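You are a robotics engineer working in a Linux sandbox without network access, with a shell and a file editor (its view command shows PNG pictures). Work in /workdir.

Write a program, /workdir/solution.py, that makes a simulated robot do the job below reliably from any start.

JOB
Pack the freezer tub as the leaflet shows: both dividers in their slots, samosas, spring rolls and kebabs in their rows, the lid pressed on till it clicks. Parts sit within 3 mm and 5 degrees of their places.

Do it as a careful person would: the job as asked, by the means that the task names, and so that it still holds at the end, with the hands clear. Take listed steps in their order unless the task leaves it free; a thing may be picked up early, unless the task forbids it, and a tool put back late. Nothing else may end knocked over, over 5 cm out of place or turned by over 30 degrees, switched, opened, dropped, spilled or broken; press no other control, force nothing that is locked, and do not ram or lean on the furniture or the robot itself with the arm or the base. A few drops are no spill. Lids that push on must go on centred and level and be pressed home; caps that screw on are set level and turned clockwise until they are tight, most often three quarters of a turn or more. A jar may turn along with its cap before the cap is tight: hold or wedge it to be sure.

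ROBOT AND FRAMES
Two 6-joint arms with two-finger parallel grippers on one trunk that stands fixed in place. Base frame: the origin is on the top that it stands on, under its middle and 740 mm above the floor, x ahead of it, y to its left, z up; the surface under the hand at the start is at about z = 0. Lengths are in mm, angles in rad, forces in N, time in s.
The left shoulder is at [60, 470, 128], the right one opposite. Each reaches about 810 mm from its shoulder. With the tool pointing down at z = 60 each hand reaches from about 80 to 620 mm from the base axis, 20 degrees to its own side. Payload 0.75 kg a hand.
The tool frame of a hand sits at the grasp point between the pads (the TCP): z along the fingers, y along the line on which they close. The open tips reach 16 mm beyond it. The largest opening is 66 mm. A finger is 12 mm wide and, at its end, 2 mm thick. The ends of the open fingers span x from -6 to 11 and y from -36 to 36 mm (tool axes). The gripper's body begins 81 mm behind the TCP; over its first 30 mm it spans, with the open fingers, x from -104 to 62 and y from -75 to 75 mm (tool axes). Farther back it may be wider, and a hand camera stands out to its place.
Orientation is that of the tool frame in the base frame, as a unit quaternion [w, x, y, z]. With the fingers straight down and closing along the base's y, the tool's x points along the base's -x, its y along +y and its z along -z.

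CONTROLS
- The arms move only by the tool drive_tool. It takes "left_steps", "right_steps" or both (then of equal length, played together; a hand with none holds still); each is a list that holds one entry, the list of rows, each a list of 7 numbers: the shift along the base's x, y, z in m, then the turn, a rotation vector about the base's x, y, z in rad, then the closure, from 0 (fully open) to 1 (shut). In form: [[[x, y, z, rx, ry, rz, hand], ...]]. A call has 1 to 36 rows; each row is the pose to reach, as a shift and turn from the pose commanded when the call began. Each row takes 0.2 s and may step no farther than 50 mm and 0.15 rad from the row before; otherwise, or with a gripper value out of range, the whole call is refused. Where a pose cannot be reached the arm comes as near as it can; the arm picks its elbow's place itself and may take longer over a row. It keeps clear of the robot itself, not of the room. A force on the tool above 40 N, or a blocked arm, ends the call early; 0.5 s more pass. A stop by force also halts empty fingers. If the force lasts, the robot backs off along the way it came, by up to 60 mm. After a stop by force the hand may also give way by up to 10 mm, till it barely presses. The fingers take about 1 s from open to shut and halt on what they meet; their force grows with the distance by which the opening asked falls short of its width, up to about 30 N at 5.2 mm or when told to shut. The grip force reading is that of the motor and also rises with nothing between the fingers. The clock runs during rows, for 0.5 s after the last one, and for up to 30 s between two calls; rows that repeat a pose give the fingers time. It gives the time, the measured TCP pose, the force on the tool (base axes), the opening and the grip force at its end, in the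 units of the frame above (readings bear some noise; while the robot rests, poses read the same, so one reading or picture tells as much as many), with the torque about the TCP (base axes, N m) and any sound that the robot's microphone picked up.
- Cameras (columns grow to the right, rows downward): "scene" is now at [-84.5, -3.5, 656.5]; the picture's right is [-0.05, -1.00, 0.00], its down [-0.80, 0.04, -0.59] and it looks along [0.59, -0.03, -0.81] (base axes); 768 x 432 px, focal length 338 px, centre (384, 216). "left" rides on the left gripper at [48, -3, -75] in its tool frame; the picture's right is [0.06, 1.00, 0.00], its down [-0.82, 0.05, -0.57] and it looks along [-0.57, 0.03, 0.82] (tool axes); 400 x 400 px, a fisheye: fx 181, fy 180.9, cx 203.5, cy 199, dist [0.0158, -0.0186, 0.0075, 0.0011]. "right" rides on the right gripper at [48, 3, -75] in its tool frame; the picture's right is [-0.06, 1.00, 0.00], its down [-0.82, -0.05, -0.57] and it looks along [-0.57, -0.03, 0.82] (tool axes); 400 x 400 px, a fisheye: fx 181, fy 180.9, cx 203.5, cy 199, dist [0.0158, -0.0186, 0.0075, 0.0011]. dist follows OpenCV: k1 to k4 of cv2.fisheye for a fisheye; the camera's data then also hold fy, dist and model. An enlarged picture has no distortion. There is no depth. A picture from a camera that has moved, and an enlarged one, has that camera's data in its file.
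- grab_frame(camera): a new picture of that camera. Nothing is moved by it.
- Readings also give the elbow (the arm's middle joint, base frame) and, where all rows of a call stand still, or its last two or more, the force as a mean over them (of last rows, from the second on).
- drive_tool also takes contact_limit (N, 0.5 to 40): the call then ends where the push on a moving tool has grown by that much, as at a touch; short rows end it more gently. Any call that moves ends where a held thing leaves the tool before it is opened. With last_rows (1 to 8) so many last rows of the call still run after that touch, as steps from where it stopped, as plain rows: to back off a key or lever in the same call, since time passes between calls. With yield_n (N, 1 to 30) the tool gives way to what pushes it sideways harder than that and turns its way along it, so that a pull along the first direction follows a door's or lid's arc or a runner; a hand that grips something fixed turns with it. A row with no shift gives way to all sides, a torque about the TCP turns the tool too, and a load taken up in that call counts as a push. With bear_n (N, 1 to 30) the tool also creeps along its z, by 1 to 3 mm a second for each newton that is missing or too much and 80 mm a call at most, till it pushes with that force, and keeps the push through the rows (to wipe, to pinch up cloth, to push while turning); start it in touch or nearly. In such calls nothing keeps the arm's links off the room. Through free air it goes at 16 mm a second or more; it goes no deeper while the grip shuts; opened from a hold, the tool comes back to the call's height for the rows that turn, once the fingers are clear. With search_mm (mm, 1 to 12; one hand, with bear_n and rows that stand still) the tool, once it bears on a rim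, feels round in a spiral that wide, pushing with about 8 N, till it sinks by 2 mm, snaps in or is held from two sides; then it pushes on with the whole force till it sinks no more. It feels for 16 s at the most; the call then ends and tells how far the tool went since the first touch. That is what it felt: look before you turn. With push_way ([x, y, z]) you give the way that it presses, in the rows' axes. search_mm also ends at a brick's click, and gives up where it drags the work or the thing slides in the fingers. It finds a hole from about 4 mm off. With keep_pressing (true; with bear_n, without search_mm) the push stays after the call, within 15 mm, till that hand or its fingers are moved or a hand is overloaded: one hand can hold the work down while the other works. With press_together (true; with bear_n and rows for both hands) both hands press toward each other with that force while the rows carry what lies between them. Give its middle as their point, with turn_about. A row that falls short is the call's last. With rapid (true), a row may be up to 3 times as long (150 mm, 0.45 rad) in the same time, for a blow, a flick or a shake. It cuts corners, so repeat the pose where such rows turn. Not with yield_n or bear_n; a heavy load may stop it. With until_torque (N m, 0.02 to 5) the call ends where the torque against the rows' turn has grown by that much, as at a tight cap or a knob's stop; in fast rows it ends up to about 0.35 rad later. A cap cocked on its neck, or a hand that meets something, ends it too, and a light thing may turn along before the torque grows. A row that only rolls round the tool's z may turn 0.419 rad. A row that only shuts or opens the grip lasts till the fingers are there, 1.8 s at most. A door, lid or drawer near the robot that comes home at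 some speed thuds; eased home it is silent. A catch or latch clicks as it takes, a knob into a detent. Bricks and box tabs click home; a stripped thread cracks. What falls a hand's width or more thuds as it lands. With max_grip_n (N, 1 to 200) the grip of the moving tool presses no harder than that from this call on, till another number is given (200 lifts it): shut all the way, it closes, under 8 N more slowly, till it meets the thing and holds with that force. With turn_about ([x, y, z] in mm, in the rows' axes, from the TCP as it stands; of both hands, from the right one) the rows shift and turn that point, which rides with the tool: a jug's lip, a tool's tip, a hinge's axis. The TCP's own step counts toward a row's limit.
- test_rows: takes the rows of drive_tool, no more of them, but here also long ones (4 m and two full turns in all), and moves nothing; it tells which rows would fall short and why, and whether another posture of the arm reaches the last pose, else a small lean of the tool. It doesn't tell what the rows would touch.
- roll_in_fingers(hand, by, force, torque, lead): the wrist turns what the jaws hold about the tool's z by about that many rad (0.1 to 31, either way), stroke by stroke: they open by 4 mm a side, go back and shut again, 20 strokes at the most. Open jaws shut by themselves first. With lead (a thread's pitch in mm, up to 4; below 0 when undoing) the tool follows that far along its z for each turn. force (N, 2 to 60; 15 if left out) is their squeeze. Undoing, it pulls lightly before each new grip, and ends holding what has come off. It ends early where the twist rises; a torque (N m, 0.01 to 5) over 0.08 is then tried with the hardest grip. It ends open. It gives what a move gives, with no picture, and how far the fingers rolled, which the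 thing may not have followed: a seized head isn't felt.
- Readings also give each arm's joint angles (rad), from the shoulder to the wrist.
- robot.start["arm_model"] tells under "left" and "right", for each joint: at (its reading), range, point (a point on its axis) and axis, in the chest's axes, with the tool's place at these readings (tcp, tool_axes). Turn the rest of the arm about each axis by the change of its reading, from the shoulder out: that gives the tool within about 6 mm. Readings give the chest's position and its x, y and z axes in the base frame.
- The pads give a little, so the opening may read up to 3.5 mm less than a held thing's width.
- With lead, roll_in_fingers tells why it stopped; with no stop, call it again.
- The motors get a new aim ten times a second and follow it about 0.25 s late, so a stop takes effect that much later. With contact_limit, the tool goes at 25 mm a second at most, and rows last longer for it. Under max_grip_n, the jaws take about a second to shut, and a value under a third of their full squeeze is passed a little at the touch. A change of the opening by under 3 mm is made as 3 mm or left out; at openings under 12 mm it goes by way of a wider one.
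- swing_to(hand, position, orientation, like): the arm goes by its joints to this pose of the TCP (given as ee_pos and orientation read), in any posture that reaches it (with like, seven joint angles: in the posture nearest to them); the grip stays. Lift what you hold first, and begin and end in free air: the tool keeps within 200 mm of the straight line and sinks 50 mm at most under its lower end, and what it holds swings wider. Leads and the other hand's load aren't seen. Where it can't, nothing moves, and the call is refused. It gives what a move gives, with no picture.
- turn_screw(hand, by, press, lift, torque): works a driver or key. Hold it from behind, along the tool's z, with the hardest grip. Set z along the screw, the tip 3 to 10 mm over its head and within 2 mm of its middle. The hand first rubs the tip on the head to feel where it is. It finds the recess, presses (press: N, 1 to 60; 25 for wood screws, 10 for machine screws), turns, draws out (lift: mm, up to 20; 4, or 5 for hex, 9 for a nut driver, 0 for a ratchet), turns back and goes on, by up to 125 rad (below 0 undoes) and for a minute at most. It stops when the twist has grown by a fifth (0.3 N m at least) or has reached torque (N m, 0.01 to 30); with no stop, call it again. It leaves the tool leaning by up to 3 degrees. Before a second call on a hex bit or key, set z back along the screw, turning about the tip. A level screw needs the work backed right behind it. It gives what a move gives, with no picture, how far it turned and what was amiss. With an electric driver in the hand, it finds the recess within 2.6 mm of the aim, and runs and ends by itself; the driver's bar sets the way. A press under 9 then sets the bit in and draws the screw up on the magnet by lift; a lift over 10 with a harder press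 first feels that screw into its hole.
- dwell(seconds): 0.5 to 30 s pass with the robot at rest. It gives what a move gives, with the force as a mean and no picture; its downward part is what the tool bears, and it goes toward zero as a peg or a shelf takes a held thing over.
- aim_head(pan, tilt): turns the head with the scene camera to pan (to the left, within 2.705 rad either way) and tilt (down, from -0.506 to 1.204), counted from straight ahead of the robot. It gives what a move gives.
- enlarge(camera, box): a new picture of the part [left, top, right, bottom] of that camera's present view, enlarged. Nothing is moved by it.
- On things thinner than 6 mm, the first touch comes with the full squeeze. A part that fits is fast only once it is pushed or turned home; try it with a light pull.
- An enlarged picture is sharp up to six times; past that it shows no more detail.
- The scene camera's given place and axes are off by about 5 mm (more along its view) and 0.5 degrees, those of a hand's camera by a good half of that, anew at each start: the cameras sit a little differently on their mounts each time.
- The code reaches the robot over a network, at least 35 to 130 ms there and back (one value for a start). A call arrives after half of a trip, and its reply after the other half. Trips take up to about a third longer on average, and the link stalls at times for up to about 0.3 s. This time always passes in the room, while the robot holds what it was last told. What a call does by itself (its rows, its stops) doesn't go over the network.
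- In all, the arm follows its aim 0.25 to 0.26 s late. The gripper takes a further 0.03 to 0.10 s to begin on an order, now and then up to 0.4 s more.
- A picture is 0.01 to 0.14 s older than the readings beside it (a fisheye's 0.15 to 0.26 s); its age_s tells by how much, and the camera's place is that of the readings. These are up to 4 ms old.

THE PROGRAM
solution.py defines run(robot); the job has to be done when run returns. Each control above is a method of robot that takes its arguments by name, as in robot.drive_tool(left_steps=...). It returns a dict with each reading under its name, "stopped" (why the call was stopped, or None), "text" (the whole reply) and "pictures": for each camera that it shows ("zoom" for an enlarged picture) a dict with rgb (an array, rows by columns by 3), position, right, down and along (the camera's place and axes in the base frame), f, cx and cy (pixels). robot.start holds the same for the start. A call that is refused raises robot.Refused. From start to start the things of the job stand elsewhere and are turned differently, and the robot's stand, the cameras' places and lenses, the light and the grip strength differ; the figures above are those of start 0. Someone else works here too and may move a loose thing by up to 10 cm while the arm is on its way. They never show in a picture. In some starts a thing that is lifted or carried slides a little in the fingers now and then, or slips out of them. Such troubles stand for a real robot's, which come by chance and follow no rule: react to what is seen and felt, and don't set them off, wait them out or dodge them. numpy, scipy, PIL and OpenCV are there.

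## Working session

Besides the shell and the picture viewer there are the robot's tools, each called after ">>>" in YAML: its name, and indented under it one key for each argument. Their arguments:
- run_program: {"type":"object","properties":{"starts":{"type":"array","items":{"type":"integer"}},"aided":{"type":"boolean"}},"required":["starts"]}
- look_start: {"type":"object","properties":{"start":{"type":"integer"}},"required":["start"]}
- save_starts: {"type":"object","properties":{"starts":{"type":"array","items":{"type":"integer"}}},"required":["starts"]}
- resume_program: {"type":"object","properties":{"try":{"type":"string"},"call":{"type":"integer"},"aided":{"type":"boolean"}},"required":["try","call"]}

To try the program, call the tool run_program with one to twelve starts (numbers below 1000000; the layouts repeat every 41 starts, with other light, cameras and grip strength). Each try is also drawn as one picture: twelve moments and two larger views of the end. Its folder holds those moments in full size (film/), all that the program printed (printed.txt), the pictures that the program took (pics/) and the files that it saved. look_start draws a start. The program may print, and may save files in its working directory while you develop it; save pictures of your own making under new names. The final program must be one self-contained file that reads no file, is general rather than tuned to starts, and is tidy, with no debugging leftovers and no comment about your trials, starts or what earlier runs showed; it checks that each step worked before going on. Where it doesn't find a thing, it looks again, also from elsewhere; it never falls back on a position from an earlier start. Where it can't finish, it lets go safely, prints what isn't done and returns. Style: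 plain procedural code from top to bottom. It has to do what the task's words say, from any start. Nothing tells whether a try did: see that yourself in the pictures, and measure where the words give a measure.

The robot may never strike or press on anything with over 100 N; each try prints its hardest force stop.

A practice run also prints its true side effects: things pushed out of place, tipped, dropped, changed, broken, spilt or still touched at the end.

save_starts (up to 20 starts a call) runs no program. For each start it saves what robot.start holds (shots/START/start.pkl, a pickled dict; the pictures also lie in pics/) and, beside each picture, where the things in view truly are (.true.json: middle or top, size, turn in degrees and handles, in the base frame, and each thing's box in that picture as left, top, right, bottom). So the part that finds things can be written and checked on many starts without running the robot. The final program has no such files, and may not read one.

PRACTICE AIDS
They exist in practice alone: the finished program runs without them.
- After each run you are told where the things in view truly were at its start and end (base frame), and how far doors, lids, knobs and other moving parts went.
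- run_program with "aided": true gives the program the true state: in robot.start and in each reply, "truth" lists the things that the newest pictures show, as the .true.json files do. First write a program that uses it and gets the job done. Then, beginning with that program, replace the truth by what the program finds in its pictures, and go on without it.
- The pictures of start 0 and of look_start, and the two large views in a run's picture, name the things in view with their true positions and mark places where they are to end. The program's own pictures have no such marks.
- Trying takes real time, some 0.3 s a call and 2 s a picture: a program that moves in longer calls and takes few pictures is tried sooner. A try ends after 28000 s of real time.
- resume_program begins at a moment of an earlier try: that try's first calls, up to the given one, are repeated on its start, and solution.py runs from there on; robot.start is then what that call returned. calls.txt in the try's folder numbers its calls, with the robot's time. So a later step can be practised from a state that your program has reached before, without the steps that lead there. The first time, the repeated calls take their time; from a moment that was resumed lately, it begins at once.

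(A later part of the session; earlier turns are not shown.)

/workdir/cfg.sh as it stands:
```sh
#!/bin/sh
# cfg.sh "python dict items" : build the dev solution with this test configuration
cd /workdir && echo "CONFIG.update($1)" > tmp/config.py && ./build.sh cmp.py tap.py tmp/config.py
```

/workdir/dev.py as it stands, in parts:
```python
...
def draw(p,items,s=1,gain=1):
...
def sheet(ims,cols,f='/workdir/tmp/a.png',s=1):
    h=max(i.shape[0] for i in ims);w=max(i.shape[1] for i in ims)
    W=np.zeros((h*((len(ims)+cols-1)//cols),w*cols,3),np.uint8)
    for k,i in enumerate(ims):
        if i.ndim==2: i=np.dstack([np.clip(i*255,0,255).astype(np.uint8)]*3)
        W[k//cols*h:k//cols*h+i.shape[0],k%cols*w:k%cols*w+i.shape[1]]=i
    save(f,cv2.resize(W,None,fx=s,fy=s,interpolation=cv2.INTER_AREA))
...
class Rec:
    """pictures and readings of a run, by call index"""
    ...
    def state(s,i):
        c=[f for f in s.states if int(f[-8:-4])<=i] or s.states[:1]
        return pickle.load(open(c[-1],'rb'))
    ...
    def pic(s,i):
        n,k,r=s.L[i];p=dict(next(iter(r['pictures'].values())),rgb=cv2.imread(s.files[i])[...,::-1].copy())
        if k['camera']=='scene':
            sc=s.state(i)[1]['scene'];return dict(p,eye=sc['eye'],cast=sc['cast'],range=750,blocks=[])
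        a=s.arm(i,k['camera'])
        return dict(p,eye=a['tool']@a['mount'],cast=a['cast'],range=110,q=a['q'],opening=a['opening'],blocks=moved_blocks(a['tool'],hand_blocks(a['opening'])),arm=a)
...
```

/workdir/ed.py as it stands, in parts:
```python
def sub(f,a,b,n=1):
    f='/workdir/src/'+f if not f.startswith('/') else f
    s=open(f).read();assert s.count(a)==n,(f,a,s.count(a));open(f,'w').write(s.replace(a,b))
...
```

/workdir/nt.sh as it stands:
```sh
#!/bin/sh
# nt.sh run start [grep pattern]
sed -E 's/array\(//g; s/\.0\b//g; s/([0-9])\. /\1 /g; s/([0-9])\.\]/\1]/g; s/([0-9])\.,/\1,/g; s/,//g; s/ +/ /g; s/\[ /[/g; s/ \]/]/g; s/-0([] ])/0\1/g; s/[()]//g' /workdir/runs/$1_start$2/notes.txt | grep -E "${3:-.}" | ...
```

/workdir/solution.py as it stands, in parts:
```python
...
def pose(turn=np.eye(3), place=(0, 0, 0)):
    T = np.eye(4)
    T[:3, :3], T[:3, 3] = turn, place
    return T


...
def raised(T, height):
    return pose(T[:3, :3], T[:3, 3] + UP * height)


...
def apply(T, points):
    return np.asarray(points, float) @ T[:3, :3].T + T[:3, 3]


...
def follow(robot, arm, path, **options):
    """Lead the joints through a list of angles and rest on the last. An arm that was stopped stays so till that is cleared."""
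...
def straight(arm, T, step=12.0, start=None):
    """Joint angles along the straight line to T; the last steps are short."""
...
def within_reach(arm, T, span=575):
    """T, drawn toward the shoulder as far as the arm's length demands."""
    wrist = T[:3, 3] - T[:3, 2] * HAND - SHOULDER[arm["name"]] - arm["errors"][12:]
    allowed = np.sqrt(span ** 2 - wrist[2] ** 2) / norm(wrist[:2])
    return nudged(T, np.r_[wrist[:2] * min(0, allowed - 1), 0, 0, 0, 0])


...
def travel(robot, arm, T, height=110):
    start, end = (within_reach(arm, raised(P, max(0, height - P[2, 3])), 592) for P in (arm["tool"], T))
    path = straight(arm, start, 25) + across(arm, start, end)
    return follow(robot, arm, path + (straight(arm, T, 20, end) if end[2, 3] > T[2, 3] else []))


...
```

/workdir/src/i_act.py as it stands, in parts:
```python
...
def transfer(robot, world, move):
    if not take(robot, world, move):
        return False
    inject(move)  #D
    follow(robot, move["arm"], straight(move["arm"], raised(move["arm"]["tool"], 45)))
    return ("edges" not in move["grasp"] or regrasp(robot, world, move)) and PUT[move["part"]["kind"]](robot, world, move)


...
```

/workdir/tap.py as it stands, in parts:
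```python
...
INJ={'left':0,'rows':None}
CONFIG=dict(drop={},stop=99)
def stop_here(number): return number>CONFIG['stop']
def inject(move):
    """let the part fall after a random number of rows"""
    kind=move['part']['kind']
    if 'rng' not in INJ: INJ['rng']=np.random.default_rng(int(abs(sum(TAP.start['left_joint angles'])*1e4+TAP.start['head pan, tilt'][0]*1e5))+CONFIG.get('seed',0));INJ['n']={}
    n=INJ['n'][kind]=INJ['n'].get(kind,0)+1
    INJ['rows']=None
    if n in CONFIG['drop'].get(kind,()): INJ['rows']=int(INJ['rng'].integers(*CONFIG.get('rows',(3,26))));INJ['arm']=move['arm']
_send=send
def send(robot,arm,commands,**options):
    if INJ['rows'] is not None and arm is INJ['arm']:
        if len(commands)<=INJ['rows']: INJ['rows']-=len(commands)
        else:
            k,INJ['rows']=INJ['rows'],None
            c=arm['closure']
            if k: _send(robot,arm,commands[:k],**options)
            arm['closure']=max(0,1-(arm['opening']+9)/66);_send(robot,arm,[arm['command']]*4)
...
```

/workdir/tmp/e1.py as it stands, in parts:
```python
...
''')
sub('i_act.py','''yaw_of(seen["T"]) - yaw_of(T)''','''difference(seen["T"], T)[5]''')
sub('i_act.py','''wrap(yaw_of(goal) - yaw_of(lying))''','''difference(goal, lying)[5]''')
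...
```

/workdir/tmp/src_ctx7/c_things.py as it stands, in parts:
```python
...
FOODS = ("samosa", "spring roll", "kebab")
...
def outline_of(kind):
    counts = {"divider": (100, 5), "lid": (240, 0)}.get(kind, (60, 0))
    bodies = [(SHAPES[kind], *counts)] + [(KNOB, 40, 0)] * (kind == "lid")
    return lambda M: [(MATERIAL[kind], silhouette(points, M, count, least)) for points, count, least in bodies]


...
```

View /workdir/tmp/a.png

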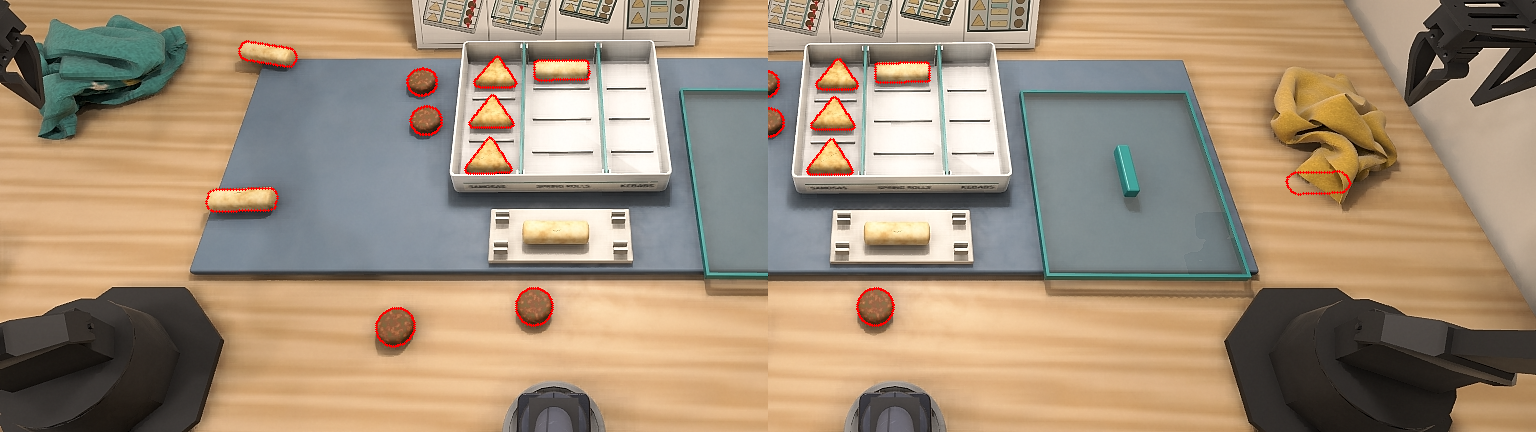

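```bash
cd /workdir && cat > tmp/e3.py <<'EOF'
import sys;sys.path.insert(0,'/workdir')
from ed import *
sub('/workdir/tap.py',"def inject(move):","def inject(move,world):")
sub('/workdir/tap.py',"""INJ['arm']=move['arm']
""","""INJ['arm']=move['arm']
    if INJ['rows'] is not None and CONFIG.get('over'):
        INJ['rows']=None;arm=move['arm'];g=INJ['rng']
        if 'aside' in move and move['part'].get('known'):
            CONFIG['drop'][kind]=tuple(k+1 if k>=n else k for k in CONFIG['drop'][kind]);return
        spot=apply(world['tub'],[g.uniform(-125,105),g.uniform(-140,140),g.uniform(75,110)])
        follow(TAP,arm,straight(arm,raised(arm['tool'],45)))
        travel(TAP,arm,within_reach(arm,pose(arm['tool'][:3,:3],spot),590));INJ['rows']=0
""")
sub('i_act.py',"inject(move)  #D","inject(move, world)  #D")
EOF
python tmp/e3.py && cat > final.sh <<'EOF'
#!/bin/sh
# final.sh : the program without development lines
cd /workdir && cat src/[a-z]_*.py | grep -v '#D$' > solution.py && python -m py_compile solution.py && wc -l solution.py
EOF
chmod +x final.sh && ./cfg.sh "drop={'samosa':(2,4,6),'spring roll':(2,4,6),'kebab':(2,4)},stop=12,over=1,seed=2"
```

```text
(no output)
```

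>>> run_program:
  starts: [41,42,44,45,47,49,50,53]
  aided: true

```text
start 41: the program ran to its end; ended at 1719 s after 1013 calls; force stops 0; side effects: none; picture: runs/029_start41/film.png
truly, at the start (base frame, mm): freezer tub middle [402.0, -8.0, 33.0], turned -90.0 degrees; teal divider middle [245.0, -8.0, 38.0], turned -90.0 degrees; teal divider middle [205.0, -8.0, 38.0], turned -90.0 degrees; samosa middle [146.0, 318.0, 11.0], turned -133.0 degrees; samosa middle [397.0, 280.0, 23.0], turned -31.0 degrees; samosa middle [534.0, 360.0, 14.0], turned 36.0 degrees; spring roll middle [435.0, 380.0, 24.0], turned -87.0 degrees; spring roll middle [355.0, 393.0, 24.0], turned -88.0 degrees; spring roll middle [153.0, 148.0, 12.0], turned -115.0 degrees; spring roll middle [306.0, 267.0, 24.0], turned -93.0 degrees; kebab middle [465.0, 187.0, 21.0], turned -90.0 degrees; kebab middle [385.0, 187.0, 21.0], turned -20.0 degrees; kebab middle [155.0, 63.0, 9.0], turned 179.0 degrees; kebab middle [237.0, 274.0, 21.0], turned -31.0 degrees; clear lid middle [378.0, -304.0, 27.0], turned 0.0 degrees; yellow napkin middle [386.0, -594.0, 18.0], its own corners [[355.0, -617.0, 1.0], [272.0, -558.0, 13.0], [461.0, -622.0, 18.0], [483.0, -660.0, 1.0]], 20% lying open
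truly, at the end (base frame, mm): freezer tub middle [402.0, -9.0, 33.0], turned -90.0 degrees; teal divider middle [403.0, -64.0, 34.0], turned -180.0 degrees; teal divider middle [403.0, 40.0, 34.0], turned 0.0 degrees; samosa middle [398.0, 76.0, 27.0], turned 150.0 degrees; samosa middle [482.0, 82.0, 27.0], turned -90.0 degrees; samosa middle [326.0, 74.0, 27.0], turned 150.0 degrees; spring roll middle [322.0, -12.0, 28.0], turned -90.0 degrees; spring roll middle [430.0, -12.0, 28.0], turned -90.0 degrees; spring roll middle [484.0, -12.0, 28.0], turned -90.0 degrees; spring roll middle [376.0, -12.0, 28.0], turned -90.0 degrees; kebab middle [375.0, -103.0, 25.0], turned 166.0 degrees; kebab middle [321.0, -103.0, 25.0], turned -178.0 degrees; kebab middle [482.0, -103.0, 25.0], turned 179.0 degrees; kebab middle [429.0, -104.0, 25.0], turned -61.0 degrees; clear lid middle [378.0, -304.0, 27.0], turned 0.0 degrees; yellow napkin middle [386.0, -594.0, 18.0], its own corners [[355.0, -617.0, 1.0], [272.0, -558.0, 13.0], [461.0, -622.0, 18.0], [483.0, -660.0, 1.0]], 20% lying open
tries 11262181114120 worst (296.0, 13) (90.0, 13)
The tub is packed and closed.
calls 1014 pics 301 cpu 206

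start 42: the program ran to its end; ended at 2016 s after 1193 calls; force stops 0; side effects: none; picture: runs/029_start42/film.png
truly, at the start (base frame, mm): freezer tub middle [402.0, -8.0, 33.0], turned -90.0 degrees; teal divider middle [245.0, -8.0, 38.0], turned -90.0 degrees; teal divider middle [205.0, -8.0, 38.0], turned -90.0 degrees; samosa middle [136.0, 288.0, 11.0], turned 169.0 degrees; samosa middle [517.0, 362.0, 23.0], turned -157.0 degrees; samosa middle [513.0, 268.0, 23.0], turned 149.0 degrees; spring roll middle [435.0, 380.0, 24.0], turned -87.0 degrees; spring roll middle [365.0, 380.0, 24.0], turned -94.0 degrees; spring roll middle [279.0, 332.0, 24.0], turned -106.0 degrees; spring roll middle [165.0, 164.0, 20.0], turned 136.0 degrees; kebab middle [482.0, 170.0, 21.0], turned 137.0 degrees; kebab middle [385.0, 187.0, 21.0], turned -20.0 degrees; kebab middle [140.0, 75.0, 9.0], turned 149.0 degrees; kebab middle [282.0, 206.0, 21.0], turned -99.0 degrees; clear lid middle [340.0, -339.0, 27.0], turned 14.0 degrees; yellow napkin middle [386.0, -594.0, 18.0], its own corners [[355.0, -617.0, 1.0], [272.0, -558.0, 13.0], [461.0, -622.0, 18.0], [483.0, -660.0, 1.0]], 20% lying open
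truly, at the end (base frame, mm): freezer tub middle [402.0, -9.0, 33.0], turned -90.0 degrees; teal divider middle [403.0, -65.0, 34.0], turned -180.0 degrees; teal divider middle [402.0, 40.0, 34.0], turned 0.0 degrees; samosa middle [397.0, 76.0, 27.0], turned 150.0 degrees; samosa middle [471.0, 73.0, 27.0], turned 148.0 degrees; samosa middle [327.0, 75.0, 27.0], turned 150.0 degrees; spring roll middle [484.0, -13.0, 28.0], turned -90.0 degrees; spring roll middle [429.0, -12.0, 28.0], turned -90.0 degrees; spring roll middle [375.0, -14.0, 28.0], turned 90.0 degrees; spring roll middle [322.0, -12.0, 28.0], turned 90.0 degrees; kebab middle [428.0, -104.0, 25.0], turned 106.0 degrees; kebab middle [322.0, -103.0, 25.0], turned -39.0 degrees; kebab middle [482.0, -103.0, 25.0], turned 150.0 degrees; kebab middle [376.0, -104.0, 25.0], turned 33.0 degrees; clear lid middle [340.0, -339.0, 27.0], turned 14.0 degrees; yellow napkin middle [386.0, -594.0, 18.0], its own corners [[355.0, -617.0, 1.0], [272.0, -558.0, 13.0], [461.0, -622.0, 18.0], [483.0, -660.0, 1.0]], 20% lying open
tries 11571171212490 worst (335.8, 13) (76.0, 13)
The tub is packed and closed.
calls 1194 pics 365 cpu 213

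start 44: the program ran to its end; ended at 1408 s after 809 calls; force stops 0; side effects: none; picture: runs/029_start44/film.png
truly, at the start (base frame, mm): freezer tub middle [405.0, -145.0, 33.0], turned -90.0 degrees; teal divider middle [245.0, -108.0, 38.0], turned -90.0 degrees; teal divider middle [205.0, -108.0, 38.0], turned -90.0 degrees; samosa middle [224.0, 210.0, 23.0], turned 124.0 degrees; samosa middle [359.0, 211.0, 23.0], turned -4.0 degrees; samosa middle [453.0, 176.0, 23.0], turned -86.0 degrees; spring roll middle [486.0, 302.0, 24.0], turned 110.0 degrees; spring roll middle [365.0, 305.0, 24.0], turned 166.0 degrees; spring roll middle [295.0, 280.0, 24.0], turned -88.0 degrees; spring roll middle [133.0, 273.0, 12.0], turned -118.0 degrees; kebab middle [465.0, 87.0, 21.0], turned -90.0 degrees; kebab middle [385.0, 87.0, 21.0], turned -20.0 degrees; kebab middle [135.0, 152.0, 9.0], turned -115.0 degrees; kebab middle [137.0, 45.0, 9.0], turned 170.0 degrees; clear lid middle [305.0, -446.0, 27.0], turned 85.0 degrees; yellow napkin middle [386.0, -694.0, 18.0], its own corners [[355.0, -717.0, 1.0], [272.0, -658.0, 13.0], [461.0, -722.0, 18.0], [483.0, -760.0, 1.0]], 20% lying open
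truly, at the end (base frame, mm): freezer tub middle [404.0, -144.0, 33.0], turned -90.0 degrees; teal divider middle [404.0, -94.0, 34.0], turned -180.0 degrees; teal divider middle [404.0, -199.0, 34.0], turned -180.0 degrees; samosa middle [403.0, -44.0, 27.0], turned 27.0 degrees; samosa middle [324.0, -45.0, 27.0], turned 32.0 degrees; samosa middle [472.0, -60.0, 27.0], turned 151.0 degrees; spring roll middle [377.0, -52.0, 32.0], turned -92.0 degrees; spring roll middle [365.0, 305.0, 24.0], turned 166.0 degrees; spring roll middle [295.0, 280.0, 24.0], turned -88.0 degrees; spring roll middle [133.0, 273.0, 12.0], turned -118.0 degrees; kebab middle [465.0, 87.0, 21.0], turned -90.0 degrees; kebab middle [385.0, 87.0, 21.0], turned -20.0 degrees; kebab middle [135.0, 152.0, 9.0], turned -115.0 degrees; kebab middle [137.0, 45.0, 9.0], turned 170.0 degrees; clear lid middle [305.0, -446.0, 27.0], turned 86.0 degrees; yellow napkin middle [386.0, -694.0, 18.0], its own corners [[355.0, -717.0, 1.0], [272.0, -658.0, 13.0], [461.0, -722.0, 18.0], [483.0, -760.0, 1.0]], 20% lying open
tries 119211200000000 worst (331.6, 12) (4.0, 13)
Not done: samosa, samosa, spring roll, spring roll, spring roll, spring roll, kebab, kebab, kebab, kebab, lid
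calls 810 pics 275 cpu 202

start 45: the program ran to its end; ended at 871 s after 480 calls; force stops 0; side effects: none; picture: runs/029_start45/film.png
truly, at the start (base frame, mm): freezer tub middle [402.0, -58.0, 33.0], turned -90.0 degrees; teal divider middle [245.0, -58.0, 38.0], turned -90.0 degrees; teal divider middle [205.0, -58.0, 38.0], turned -90.0 degrees; samosa middle [126.0, 314.0, 11.0], turned -37.0 degrees; samosa middle [353.0, 223.0, 23.0], turned -102.0 degrees; samosa middle [453.0, 226.0, 23.0], turned -86.0 degrees; spring roll middle [396.0, 335.0, 24.0], turned 143.0 degrees; spring roll middle [538.0, 255.0, 19.0], turned 55.0 degrees; spring roll middle [272.0, 359.0, 24.0], turned -91.0 degrees; spring roll middle [288.0, 154.0, 24.0], turned 180.0 degrees; kebab middle [454.0, 136.0, 21.0], turned 93.0 degrees; kebab middle [385.0, 137.0, 21.0], turned -20.0 degrees; kebab middle [155.0, 209.0, 9.0], turned -139.0 degrees; kebab middle [199.0, 101.0, 21.0], turned -63.0 degrees; clear lid middle [350.0, -350.0, 27.0], turned 0.0 degrees; yellow napkin middle [386.0, -644.0, 18.0], its own corners [[355.0, -667.0, 1.0], [272.0, -608.0, 13.0], [461.0, -672.0, 18.0], [483.0, -710.0, 1.0]], 20% lying open
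truly, at the end (base frame, mm): freezer tub middle [402.0, -58.0, 33.0], turned -90.0 degrees; teal divider middle [402.0, -9.0, 34.0], turned 180.0 degrees; teal divider middle [402.0, -114.0, 34.0], turned 180.0 degrees; samosa middle [306.0, 19.0, 27.0], turned 150.0 degrees; samosa middle [469.0, 39.0, 27.0], turned 28.0 degrees; samosa middle [410.0, 34.0, 27.0], turned -90.0 degrees; spring roll middle [396.0, 335.0, 24.0], turned 143.0 degrees; spring roll middle [535.0, 258.0, 19.0], turned 56.0 degrees; spring roll middle [272.0, 359.0, 24.0], turned -91.0 degrees; spring roll middle [288.0, 154.0, 24.0], turned 179.0 degrees; kebab middle [454.0, 136.0, 21.0], turned 93.0 degrees; kebab middle [385.0, 137.0, 21.0], turned -20.0 degrees; kebab middle [155.0, 209.0, 9.0], turned -139.0 degrees; kebab middle [199.0, 101.0, 21.0], turned -63.0 degrees; clear lid middle [350.0, -350.0, 27.0], turned 0.0 degrees; yellow napkin middle [386.0, -644.0, 18.0], its own corners [[355.0, -667.0, 1.0], [272.0, -608.0, 13.0], [461.0, -672.0, 18.0], [483.0, -710.0, 1.0]], 20% lying open
tries 113110000000000 worst (296.6, 13) (90.0, 13)
Not done: samosa, spring roll, spring roll, spring roll, spring roll, kebab, kebab, kebab, kebab, lid
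calls 481 pics 168 cpu 141

start 47: the program ran to its end; ended at 1774 s after 971 calls; force stops 0; side effects: none; picture: runs/029_start47/film.png
truly, at the start (base frame, mm): freezer tub middle [402.0, -8.0, 33.0], turned -90.0 degrees; teal divider middle [245.0, -8.0, 38.0], turned -90.0 degrees; teal divider middle [205.0, -8.0, 38.0], turned -90.0 degrees; samosa middle [112.0, 287.0, 11.0], turned 76.0 degrees; samosa middle [353.0, 273.0, 23.0], turned -102.0 degrees; samosa middle [452.0, 304.0, 23.0], turned -172.0 degrees; spring roll middle [515.0, 335.0, 24.0], turned -84.0 degrees; spring roll middle [368.0, 395.0, 24.0], turned -179.0 degrees; spring roll middle [257.0, 173.0, 24.0], turned -15.0 degrees; spring roll middle [187.0, 293.0, 24.0], turned 76.0 degrees; kebab middle [464.0, 171.0, 21.0], turned -135.0 degrees; kebab middle [340.0, 168.0, 21.0], turned -77.0 degrees; kebab middle [149.0, 99.0, 9.0], turned -49.0 degrees; kebab middle [206.0, 390.0, 21.0], turned -102.0 degrees; clear lid middle [350.0, -300.0, 27.0], turned 0.0 degrees; yellow napkin middle [386.0, -594.0, 18.0], its own corners [[355.0, -617.0, 1.0], [272.0, -558.0, 13.0], [461.0, -622.0, 18.0], [483.0, -660.0, 1.0]], 20% lying open
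truly, at the end (base frame, mm): freezer tub middle [402.0, -7.0, 33.0], turned -90.0 degrees; teal divider middle [402.0, 41.0, 34.0], turned 0.0 degrees; teal divider middle [403.0, -63.0, 34.0], turned -180.0 degrees; samosa middle [399.0, 78.0, 26.0], turned -29.0 degrees; samosa middle [471.0, 76.0, 27.0], turned 150.0 degrees; samosa middle [339.0, 83.0, 26.0], turned 90.0 degrees; spring roll middle [429.0, -11.0, 28.0], turned -90.0 degrees; spring roll middle [483.0, -11.0, 28.0], turned 90.0 degrees; spring roll middle [321.0, -11.0, 28.0], turned -90.0 degrees; spring roll middle [377.0, -11.0, 28.0], turned 90.0 degrees; kebab middle [430.0, -101.0, 25.0], turned -177.0 degrees; kebab middle [377.0, -103.0, 25.0], turned -122.0 degrees; kebab middle [482.0, -102.0, 25.0], turned -34.0 degrees; kebab middle [322.0, -103.0, 25.0], turned -73.0 degrees; clear lid middle [350.0, -300.0, 27.0], turned 0.0 degrees; yellow napkin middle [386.0, -594.0, 18.0], its own corners [[355.0, -617.0, 1.0], [272.0, -558.0, 13.0], [461.0, -622.0, 18.0], [483.0, -660.0, 1.0]], 20% lying open
tries 11322192115120 worst (297.6, 13) (90.0, 13)
The tub is packed and closed.
calls 972 pics 304 cpu 234

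start 49: the program ran to its end; ended at 896 s after 488 calls; force stops 0; side effects: none; picture: runs/029_start49/film.png
truly, at the start (base frame, mm): freezer tub middle [401.0, -109.0, 33.0], turned -91.0 degrees; teal divider middle [244.0, -107.0, 38.0], turned -91.0 degrees; teal divider middle [204.0, -106.0, 38.0], turned -91.0 degrees; samosa middle [233.0, 200.0, 23.0], turned -120.0 degrees; samosa middle [383.0, 185.0, 23.0], turned 98.0 degrees; samosa middle [565.0, 222.0, 10.0], turned -136.0 degrees; spring roll middle [516.0, 298.0, 24.0], turned 31.0 degrees; spring roll middle [395.0, 276.0, 24.0], turned -25.0 degrees; spring roll middle [176.0, 305.0, 22.0], turned -153.0 degrees; spring roll middle [113.0, 57.0, 12.0], turned -135.0 degrees; kebab middle [466.0, 86.0, 21.0], turned -91.0 degrees; kebab middle [386.0, 87.0, 21.0], turned -21.0 degrees; kebab middle [195.0, 92.0, 21.0], turned -8.0 degrees; kebab middle [155.0, 208.0, 9.0], turned 65.0 degrees; clear lid middle [346.0, -400.0, 27.0], turned -1.0 degrees; yellow napkin middle [386.0, -694.0, 18.0], its own corners [[355.0, -717.0, 1.0], [272.0, -658.0, 13.0], [461.0, -722.0, 18.0], [483.0, -760.0, 1.0]], 20% lying open
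truly, at the end (base frame, mm): freezer tub middle [401.0, -108.0, 33.0], turned -91.0 degrees; teal divider middle [401.0, -164.0, 34.0], turned 179.0 degrees; teal divider middle [401.0, -59.0, 34.0], turned 179.0 degrees; samosa middle [469.0, -26.0, 27.0], turned 151.0 degrees; samosa middle [398.0, -11.0, 27.0], turned 29.0 degrees; samosa middle [272.0, -32.0, 26.0], turned -53.0 degrees; spring roll middle [516.0, 298.0, 24.0], turned 31.0 degrees; spring roll middle [395.0, 276.0, 24.0], turned -25.0 degrees; spring roll middle [176.0, 305.0, 22.0], turned -152.0 degrees; spring roll middle [113.0, 57.0, 12.0], turned -135.0 degrees; kebab middle [466.0, 86.0, 21.0], turned -91.0 degrees; kebab middle [386.0, 87.0, 21.0], turned -21.0 degrees; kebab middle [195.0, 92.0, 21.0], turned -8.0 degrees; kebab middle [155.0, 208.0, 9.0], turned 65.0 degrees; clear lid middle [346.0, -400.0, 27.0], turned -1.0 degrees; yellow napkin middle [386.0, -694.0, 18.0], its own corners [[355.0, -717.0, 1.0], [272.0, -658.0, 13.0], [461.0, -722.0, 18.0], [483.0, -760.0, 1.0]], 20% lying open
tries 112512000000000 worst (398.5, 5) (90.0, 13)
Not done: samosa, spring roll, spring roll, spring roll, spring roll, kebab, kebab, kebab, kebab, lid
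calls 489 pics 181 cpu 150

start 50: the program ran to its end; ended at 2079 s after 1172 calls; force stops 0; side effects: none; picture: runs/029_start50/film.png
truly, at the start (base frame, mm): freezer tub middle [402.0, -108.0, 33.0], turned -90.0 degrees; teal divider middle [245.0, -108.0, 38.0], turned -90.0 degrees; teal divider middle [205.0, -108.0, 38.0], turned -90.0 degrees; samosa middle [147.0, 339.0, 11.0], turned 10.0 degrees; samosa middle [369.0, 168.0, 23.0], turned -122.0 degrees; samosa middle [504.0, 174.0, 23.0], turned 28.0 degrees; spring roll middle [455.0, 264.0, 24.0], turned -6.0 degrees; spring roll middle [365.0, 280.0, 24.0], turned -94.0 degrees; spring roll middle [295.0, 280.0, 24.0], turned -88.0 degrees; spring roll middle [231.0, 154.0, 24.0], turned -18.0 degrees; kebab middle [465.0, 87.0, 21.0], turned -90.0 degrees; kebab middle [365.0, 69.0, 21.0], turned 128.0 degrees; kebab middle [270.0, 75.0, 21.0], turned -156.0 degrees; kebab middle [150.0, 115.0, 9.0], turned 65.0 degrees; clear lid middle [308.0, -435.0, 27.0], turned 109.0 degrees; yellow napkin middle [386.0, -694.0, 18.0], its own corners [[355.0, -717.0, 1.0], [272.0, -658.0, 13.0], [461.0, -722.0, 18.0], [483.0, -760.0, 1.0]], 20% lying open
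truly, at the end (base frame, mm): freezer tub middle [403.0, -108.0, 33.0], turned -90.0 degrees; teal divider middle [403.0, -164.0, 34.0], turned -180.0 degrees; teal divider middle [403.0, -59.0, 34.0], turned -180.0 degrees; samosa middle [411.0, -17.0, 26.0], turned 91.0 degrees; samosa middle [339.0, -17.0, 27.0], turned -90.0 degrees; samosa middle [472.0, -11.0, 27.0], turned 29.0 degrees; spring roll middle [429.0, -112.0, 28.0], turned -90.0 degrees; spring roll middle [375.0, -113.0, 28.0], turned -90.0 degrees; spring roll middle [421.0, -72.0, 60.0], turned -87.0 degrees; spring roll middle [484.0, -111.0, 28.0], turned -90.0 degrees; kebab middle [467.0, 88.0, 21.0], turned -88.0 degrees; kebab middle [369.0, 69.0, 21.0], turned 131.0 degrees; kebab middle [270.0, 75.0, 21.0], turned -156.0 degrees; kebab middle [150.0, 115.0, 9.0], turned 65.0 degrees; clear lid middle [308.0, -435.0, 27.0], turned 109.0 degrees; yellow napkin middle [386.0, -694.0, 18.0], its own corners [[355.0, -717.0, 1.0], [272.0, -658.0, 13.0], [461.0, -722.0, 18.0], [483.0, -760.0, 1.0]], 20% lying open
tries 112723451200000 worst (340.5, 13) (19.0, 13)
Not done: spring roll, kebab, kebab, kebab, kebab, lid
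calls 1173 pics 384 cpu 218

start 53: the program ran to its end; ended at 2564 s after 1359 calls; force stops 0; side effects: none; picture: runs/029_start53/film.png
truly, at the start (base frame, mm): freezer tub middle [402.0, -8.0, 33.0], turned -90.0 degrees; teal divider middle [245.0, -8.0, 38.0], turned -90.0 degrees; teal divider middle [205.0, -8.0, 38.0], turned -90.0 degrees; samosa middle [107.0, 211.0, 11.0], turned -3.0 degrees; samosa middle [353.0, 273.0, 23.0], turned -102.0 degrees; samosa middle [453.0, 276.0, 23.0], turned -86.0 degrees; spring roll middle [426.0, 360.0, 24.0], turned 45.0 degrees; spring roll middle [551.0, 295.0, 12.0], turned 121.0 degrees; spring roll middle [270.0, 352.0, 24.0], turned 3.0 degrees; spring roll middle [184.0, 278.0, 24.0], turned 109.0 degrees; kebab middle [496.0, 195.0, 21.0], turned 129.0 degrees; kebab middle [385.0, 187.0, 21.0], turned -20.0 degrees; kebab middle [144.0, 134.0, 9.0], turned 77.0 degrees; kebab middle [260.0, 207.0, 21.0], turned -94.0 degrees; clear lid middle [335.0, -322.0, 27.0], turned 26.0 degrees; yellow napkin middle [386.0, -594.0, 18.0], its own corners [[355.0, -617.0, 1.0], [272.0, -558.0, 13.0], [461.0, -622.0, 18.0], [483.0, -660.0, 1.0]], 20% lying open
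truly, at the end (base frame, mm): freezer tub middle [400.0, -9.0, 33.0], turned -91.0 degrees; teal divider middle [400.0, -65.0, 34.0], turned 179.0 degrees; teal divider middle [400.0, 39.0, 34.0], turned -1.0 degrees; samosa middle [481.0, 80.0, 27.0], turned -90.0 degrees; samosa middle [398.0, 75.0, 26.0], turned -30.0 degrees; samosa middle [325.0, 90.0, 26.0], turned -151.0 degrees; spring roll middle [320.0, -12.0, 28.0], turned -90.0 degrees; spring roll middle [372.0, -13.0, 28.0], turned 90.0 degrees; spring roll middle [426.0, -14.0, 28.0], turned -90.0 degrees; spring roll middle [481.0, -13.0, 28.0], turned 90.0 degrees; kebab middle [426.0, -105.0, 25.0], turned -7.0 degrees; kebab middle [372.0, -104.0, 25.0], turned -126.0 degrees; kebab middle [480.0, -105.0, 25.0], turned -63.0 degrees; kebab middle [318.0, -103.0, 25.0], turned -21.0 degrees; clear lid middle [335.0, -322.0, 27.0], turned 26.0 degrees; yellow napkin middle [386.0, -594.0, 18.0], its own corners [[355.0, -617.0, 1.0], [272.0, -558.0, 13.0], [461.0, -622.0, 18.0], [483.0, -660.0, 1.0]], 20% lying open
tries 1124d191292120 worst (319.7, 13) (63.0, 13)
The tub is packed and closed.
calls 1360 pics 408 cpu 542
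```

```bash
cd /workdir; for s in 44 45 49 50; do echo == $s; ./nt.sh 029 $s "MOVE|inspect|around|DROPPED|LACK" 150 | tail -n 15; done
```

```text
== 44
 658 inspect 0.69 resting [378.6 -51 30.5] [89.4 20] [[377 -52 32] -92 97]
 661 MOVE 5 spring roll right from [380.8 -51.6 27.2] cost 22.5 drop 2 lean [0 0] w 27 aside
 680 inspect 0.7 resting [378.7 -50.8 30.4] [-90.9 19.7] [[377 -52 32] -92 97]
 683 MOVE 5 spring roll right from [380.5 -51.3 26.8] cost 26.59 drop 2 lean [14 4.9] w 27 aside
 702 inspect 0.71 resting [378.7 -50.7 30.7] [88.7 7.5] [[377 -52 32] -92 97]
 705 MOVE 5 spring roll right from [381.1 -51.5 27.2] cost 23.58 drop 2 lean [0 0] w 27 aside
 724 inspect 0.68 resting [379 -50.5 30.1] [-91.1 16.3] [[377 -52 32] -92 97]
 727 MOVE 5 spring roll right from [380.1 -51.3 27.4] cost 25.7 drop 2 lean [16.1 7.3] w 27 aside
 746 inspect 0.7 resting [378.9 -50.4 30.2] [-91.7 9.5] [[377 -52 32] -92 97]
 749 MOVE 5 spring roll none
 766 inspect 0.71 resting [378.8 -50.6 30] [-91.2 8.9] [[377 -52 32] -92 97]
 769 MOVE 5 spring roll none
 786 inspect 0.7 resting [378.8 -50.4 30.4] [-90.8 16.3] [[377 -52 32] -92 97]
 789 MOVE 5 spring roll none
 806 inspect 0.7 resting [379.1 -50.6 29.4] [89.2 20] [[377 -52 32] -92 97]
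== 45
 312 inspect 0.76 [367.6 38 33.9] [-61.3 22.6] [[367 40 32] -33 15]
 315 MOVE 4 samosa left from [367.6 38 33.9] cost 4.81 drop 2 lean [8.9 18.2] w 52 aside
 346 MOVE 4 samosa left from [136.9 1.1 10.5] cost 0 drop 1 lean [0 0] w 52
 364 inspect 1 resting [99.4 -39.7 14.1] [-121.8 0] [[90 -51 11] 148 0]
 367 MOVE 4 samosa left from [99.8 -39.7 10.5] cost 6.27 drop 4 lean [16 16] w 52
 381 DROPPED [312.7 17.3 87.3] 40.7
 397 inspect 1 [313.1 30.2 30.4] [-118.9 4.7] [[306 19 27] 150 2]
 400 MOVE 4 samosa none
 417 inspect 1 [313.7 30.2 29.9] [-119.2 7.8] [[306 19 27] 150 2]
 420 MOVE 4 samosa none
 437 inspect 1 [314.6 30.4 28.5] [-119.1 4.9] [[306 19 27] 150 2]
 440 MOVE 4 samosa none
 457 inspect 1 [315.1 30.7 28.4] [-119.4 9.9] [[306 19 27] 150 2]
 460 MOVE 4 samosa none
 477 inspect 1 [314.6 30.5 28.9] [-119.1 9.4] [[306 19 27] 150 2]
== 49
 313 MOVE 3 samosa left from [276.8 -37.3 32.1] cost 14.68 drop 2 lean [90 30.1] w 50 aside
 340 inspect 0.95 resting [273.3 -32.7 31.8] [-69.6 47.5] [[272 -32 26] -53 52]
 343 MOVE 3 samosa left from [393.9 192.8 22.6] cost 1.31 drop 1 lean [16 16.1] w 52
 368 MOVE 4 samosa none
 385 inspect 0.98 resting [273.3 -34 31.6] [-69.7 51.1] [[272 -32 26] -53 52]
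 388 MOVE 4 samosa none
 405 inspect 1 resting [273.7 -33.9 31] [-69.1 51.3] [[272 -32 26] -53 52]
 408 MOVE 4 samosa none
 425 inspect 0.99 resting [273.8 -33.8 30.7] [-69.1 51.2] [[272 -32 26] -53 52]
 428 MOVE 4 samosa none
 445 inspect 0.95 resting [273.9 -33.8 30.8] [169.6 49.2] [[272 -32 26] -53 52]
 448 MOVE 4 samosa none
 465 inspect 0.95 resting [274.1 -33.4 30.4] [-70.7 51.6] [[272 -32 26] -53 52]
 468 MOVE 4 samosa none
 485 inspect 0.96 resting [273.6 -33.9 31] [-69.4 49.4] [[272 -32 26] -53 52]
== 50
 990 around 0.56 [421.7 -76.4 65.4]
1007 inspect 0.5 [423.7 -76.6 62.2] [85.5 51.3] [[421 -72 60] -87 17]
1010 LACKING spring roll
1010 MOVE 8 spring roll none
1044 around 0.57 [421.7 -76.9 65.4]
1061 inspect 0.52 [423.7 -76.5 62.2] [85.8 50.5] [[421 -72 60] -87 17]
1064 LACKING spring roll
1064 MOVE 8 spring roll none
1098 around 0.53 [425.7 -73.3 52.2]
1115 inspect 0.52 [424.1 -76.5 60.5] [85.4 47.6] [[421 -72 60] -87 17]
1118 LACKING spring roll
1118 MOVE 8 spring roll none
1152 around 0.5 [426 -73.6 52.6]
1169 inspect 0.5 [423.9 -76.5 60.8] [86.9 41.5] [[421 -72 60] -87 17]
1172 LACKING spring roll
```

```bash
cd /workdir && cat > t58.py <<'EOF'
# the tub as the scene camera last saw it, with the program's belief
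from dev import *
ims=[]
for a in sys.argv[2:]:
    st,_,i=a.partition(':');R=Rec('runs/%s_start%s'%(sys.argv[1],st));i=int(i or R.states[-1][-8:-4]);arms,w=R.state(i)
    j=[k for k in sorted(R.files) if k<=i and R.L[k][1]['camera']=='scene'][-3]
    ims.append(draw(R.pic(j),[(outline_of(x['kind']),x['T']) for x in w['parts'] if x['kind'] in FOODS]))
sheet(ims,2)
EOF
python t58.py 029 44 45 49 50
```

```text
(no output)
```

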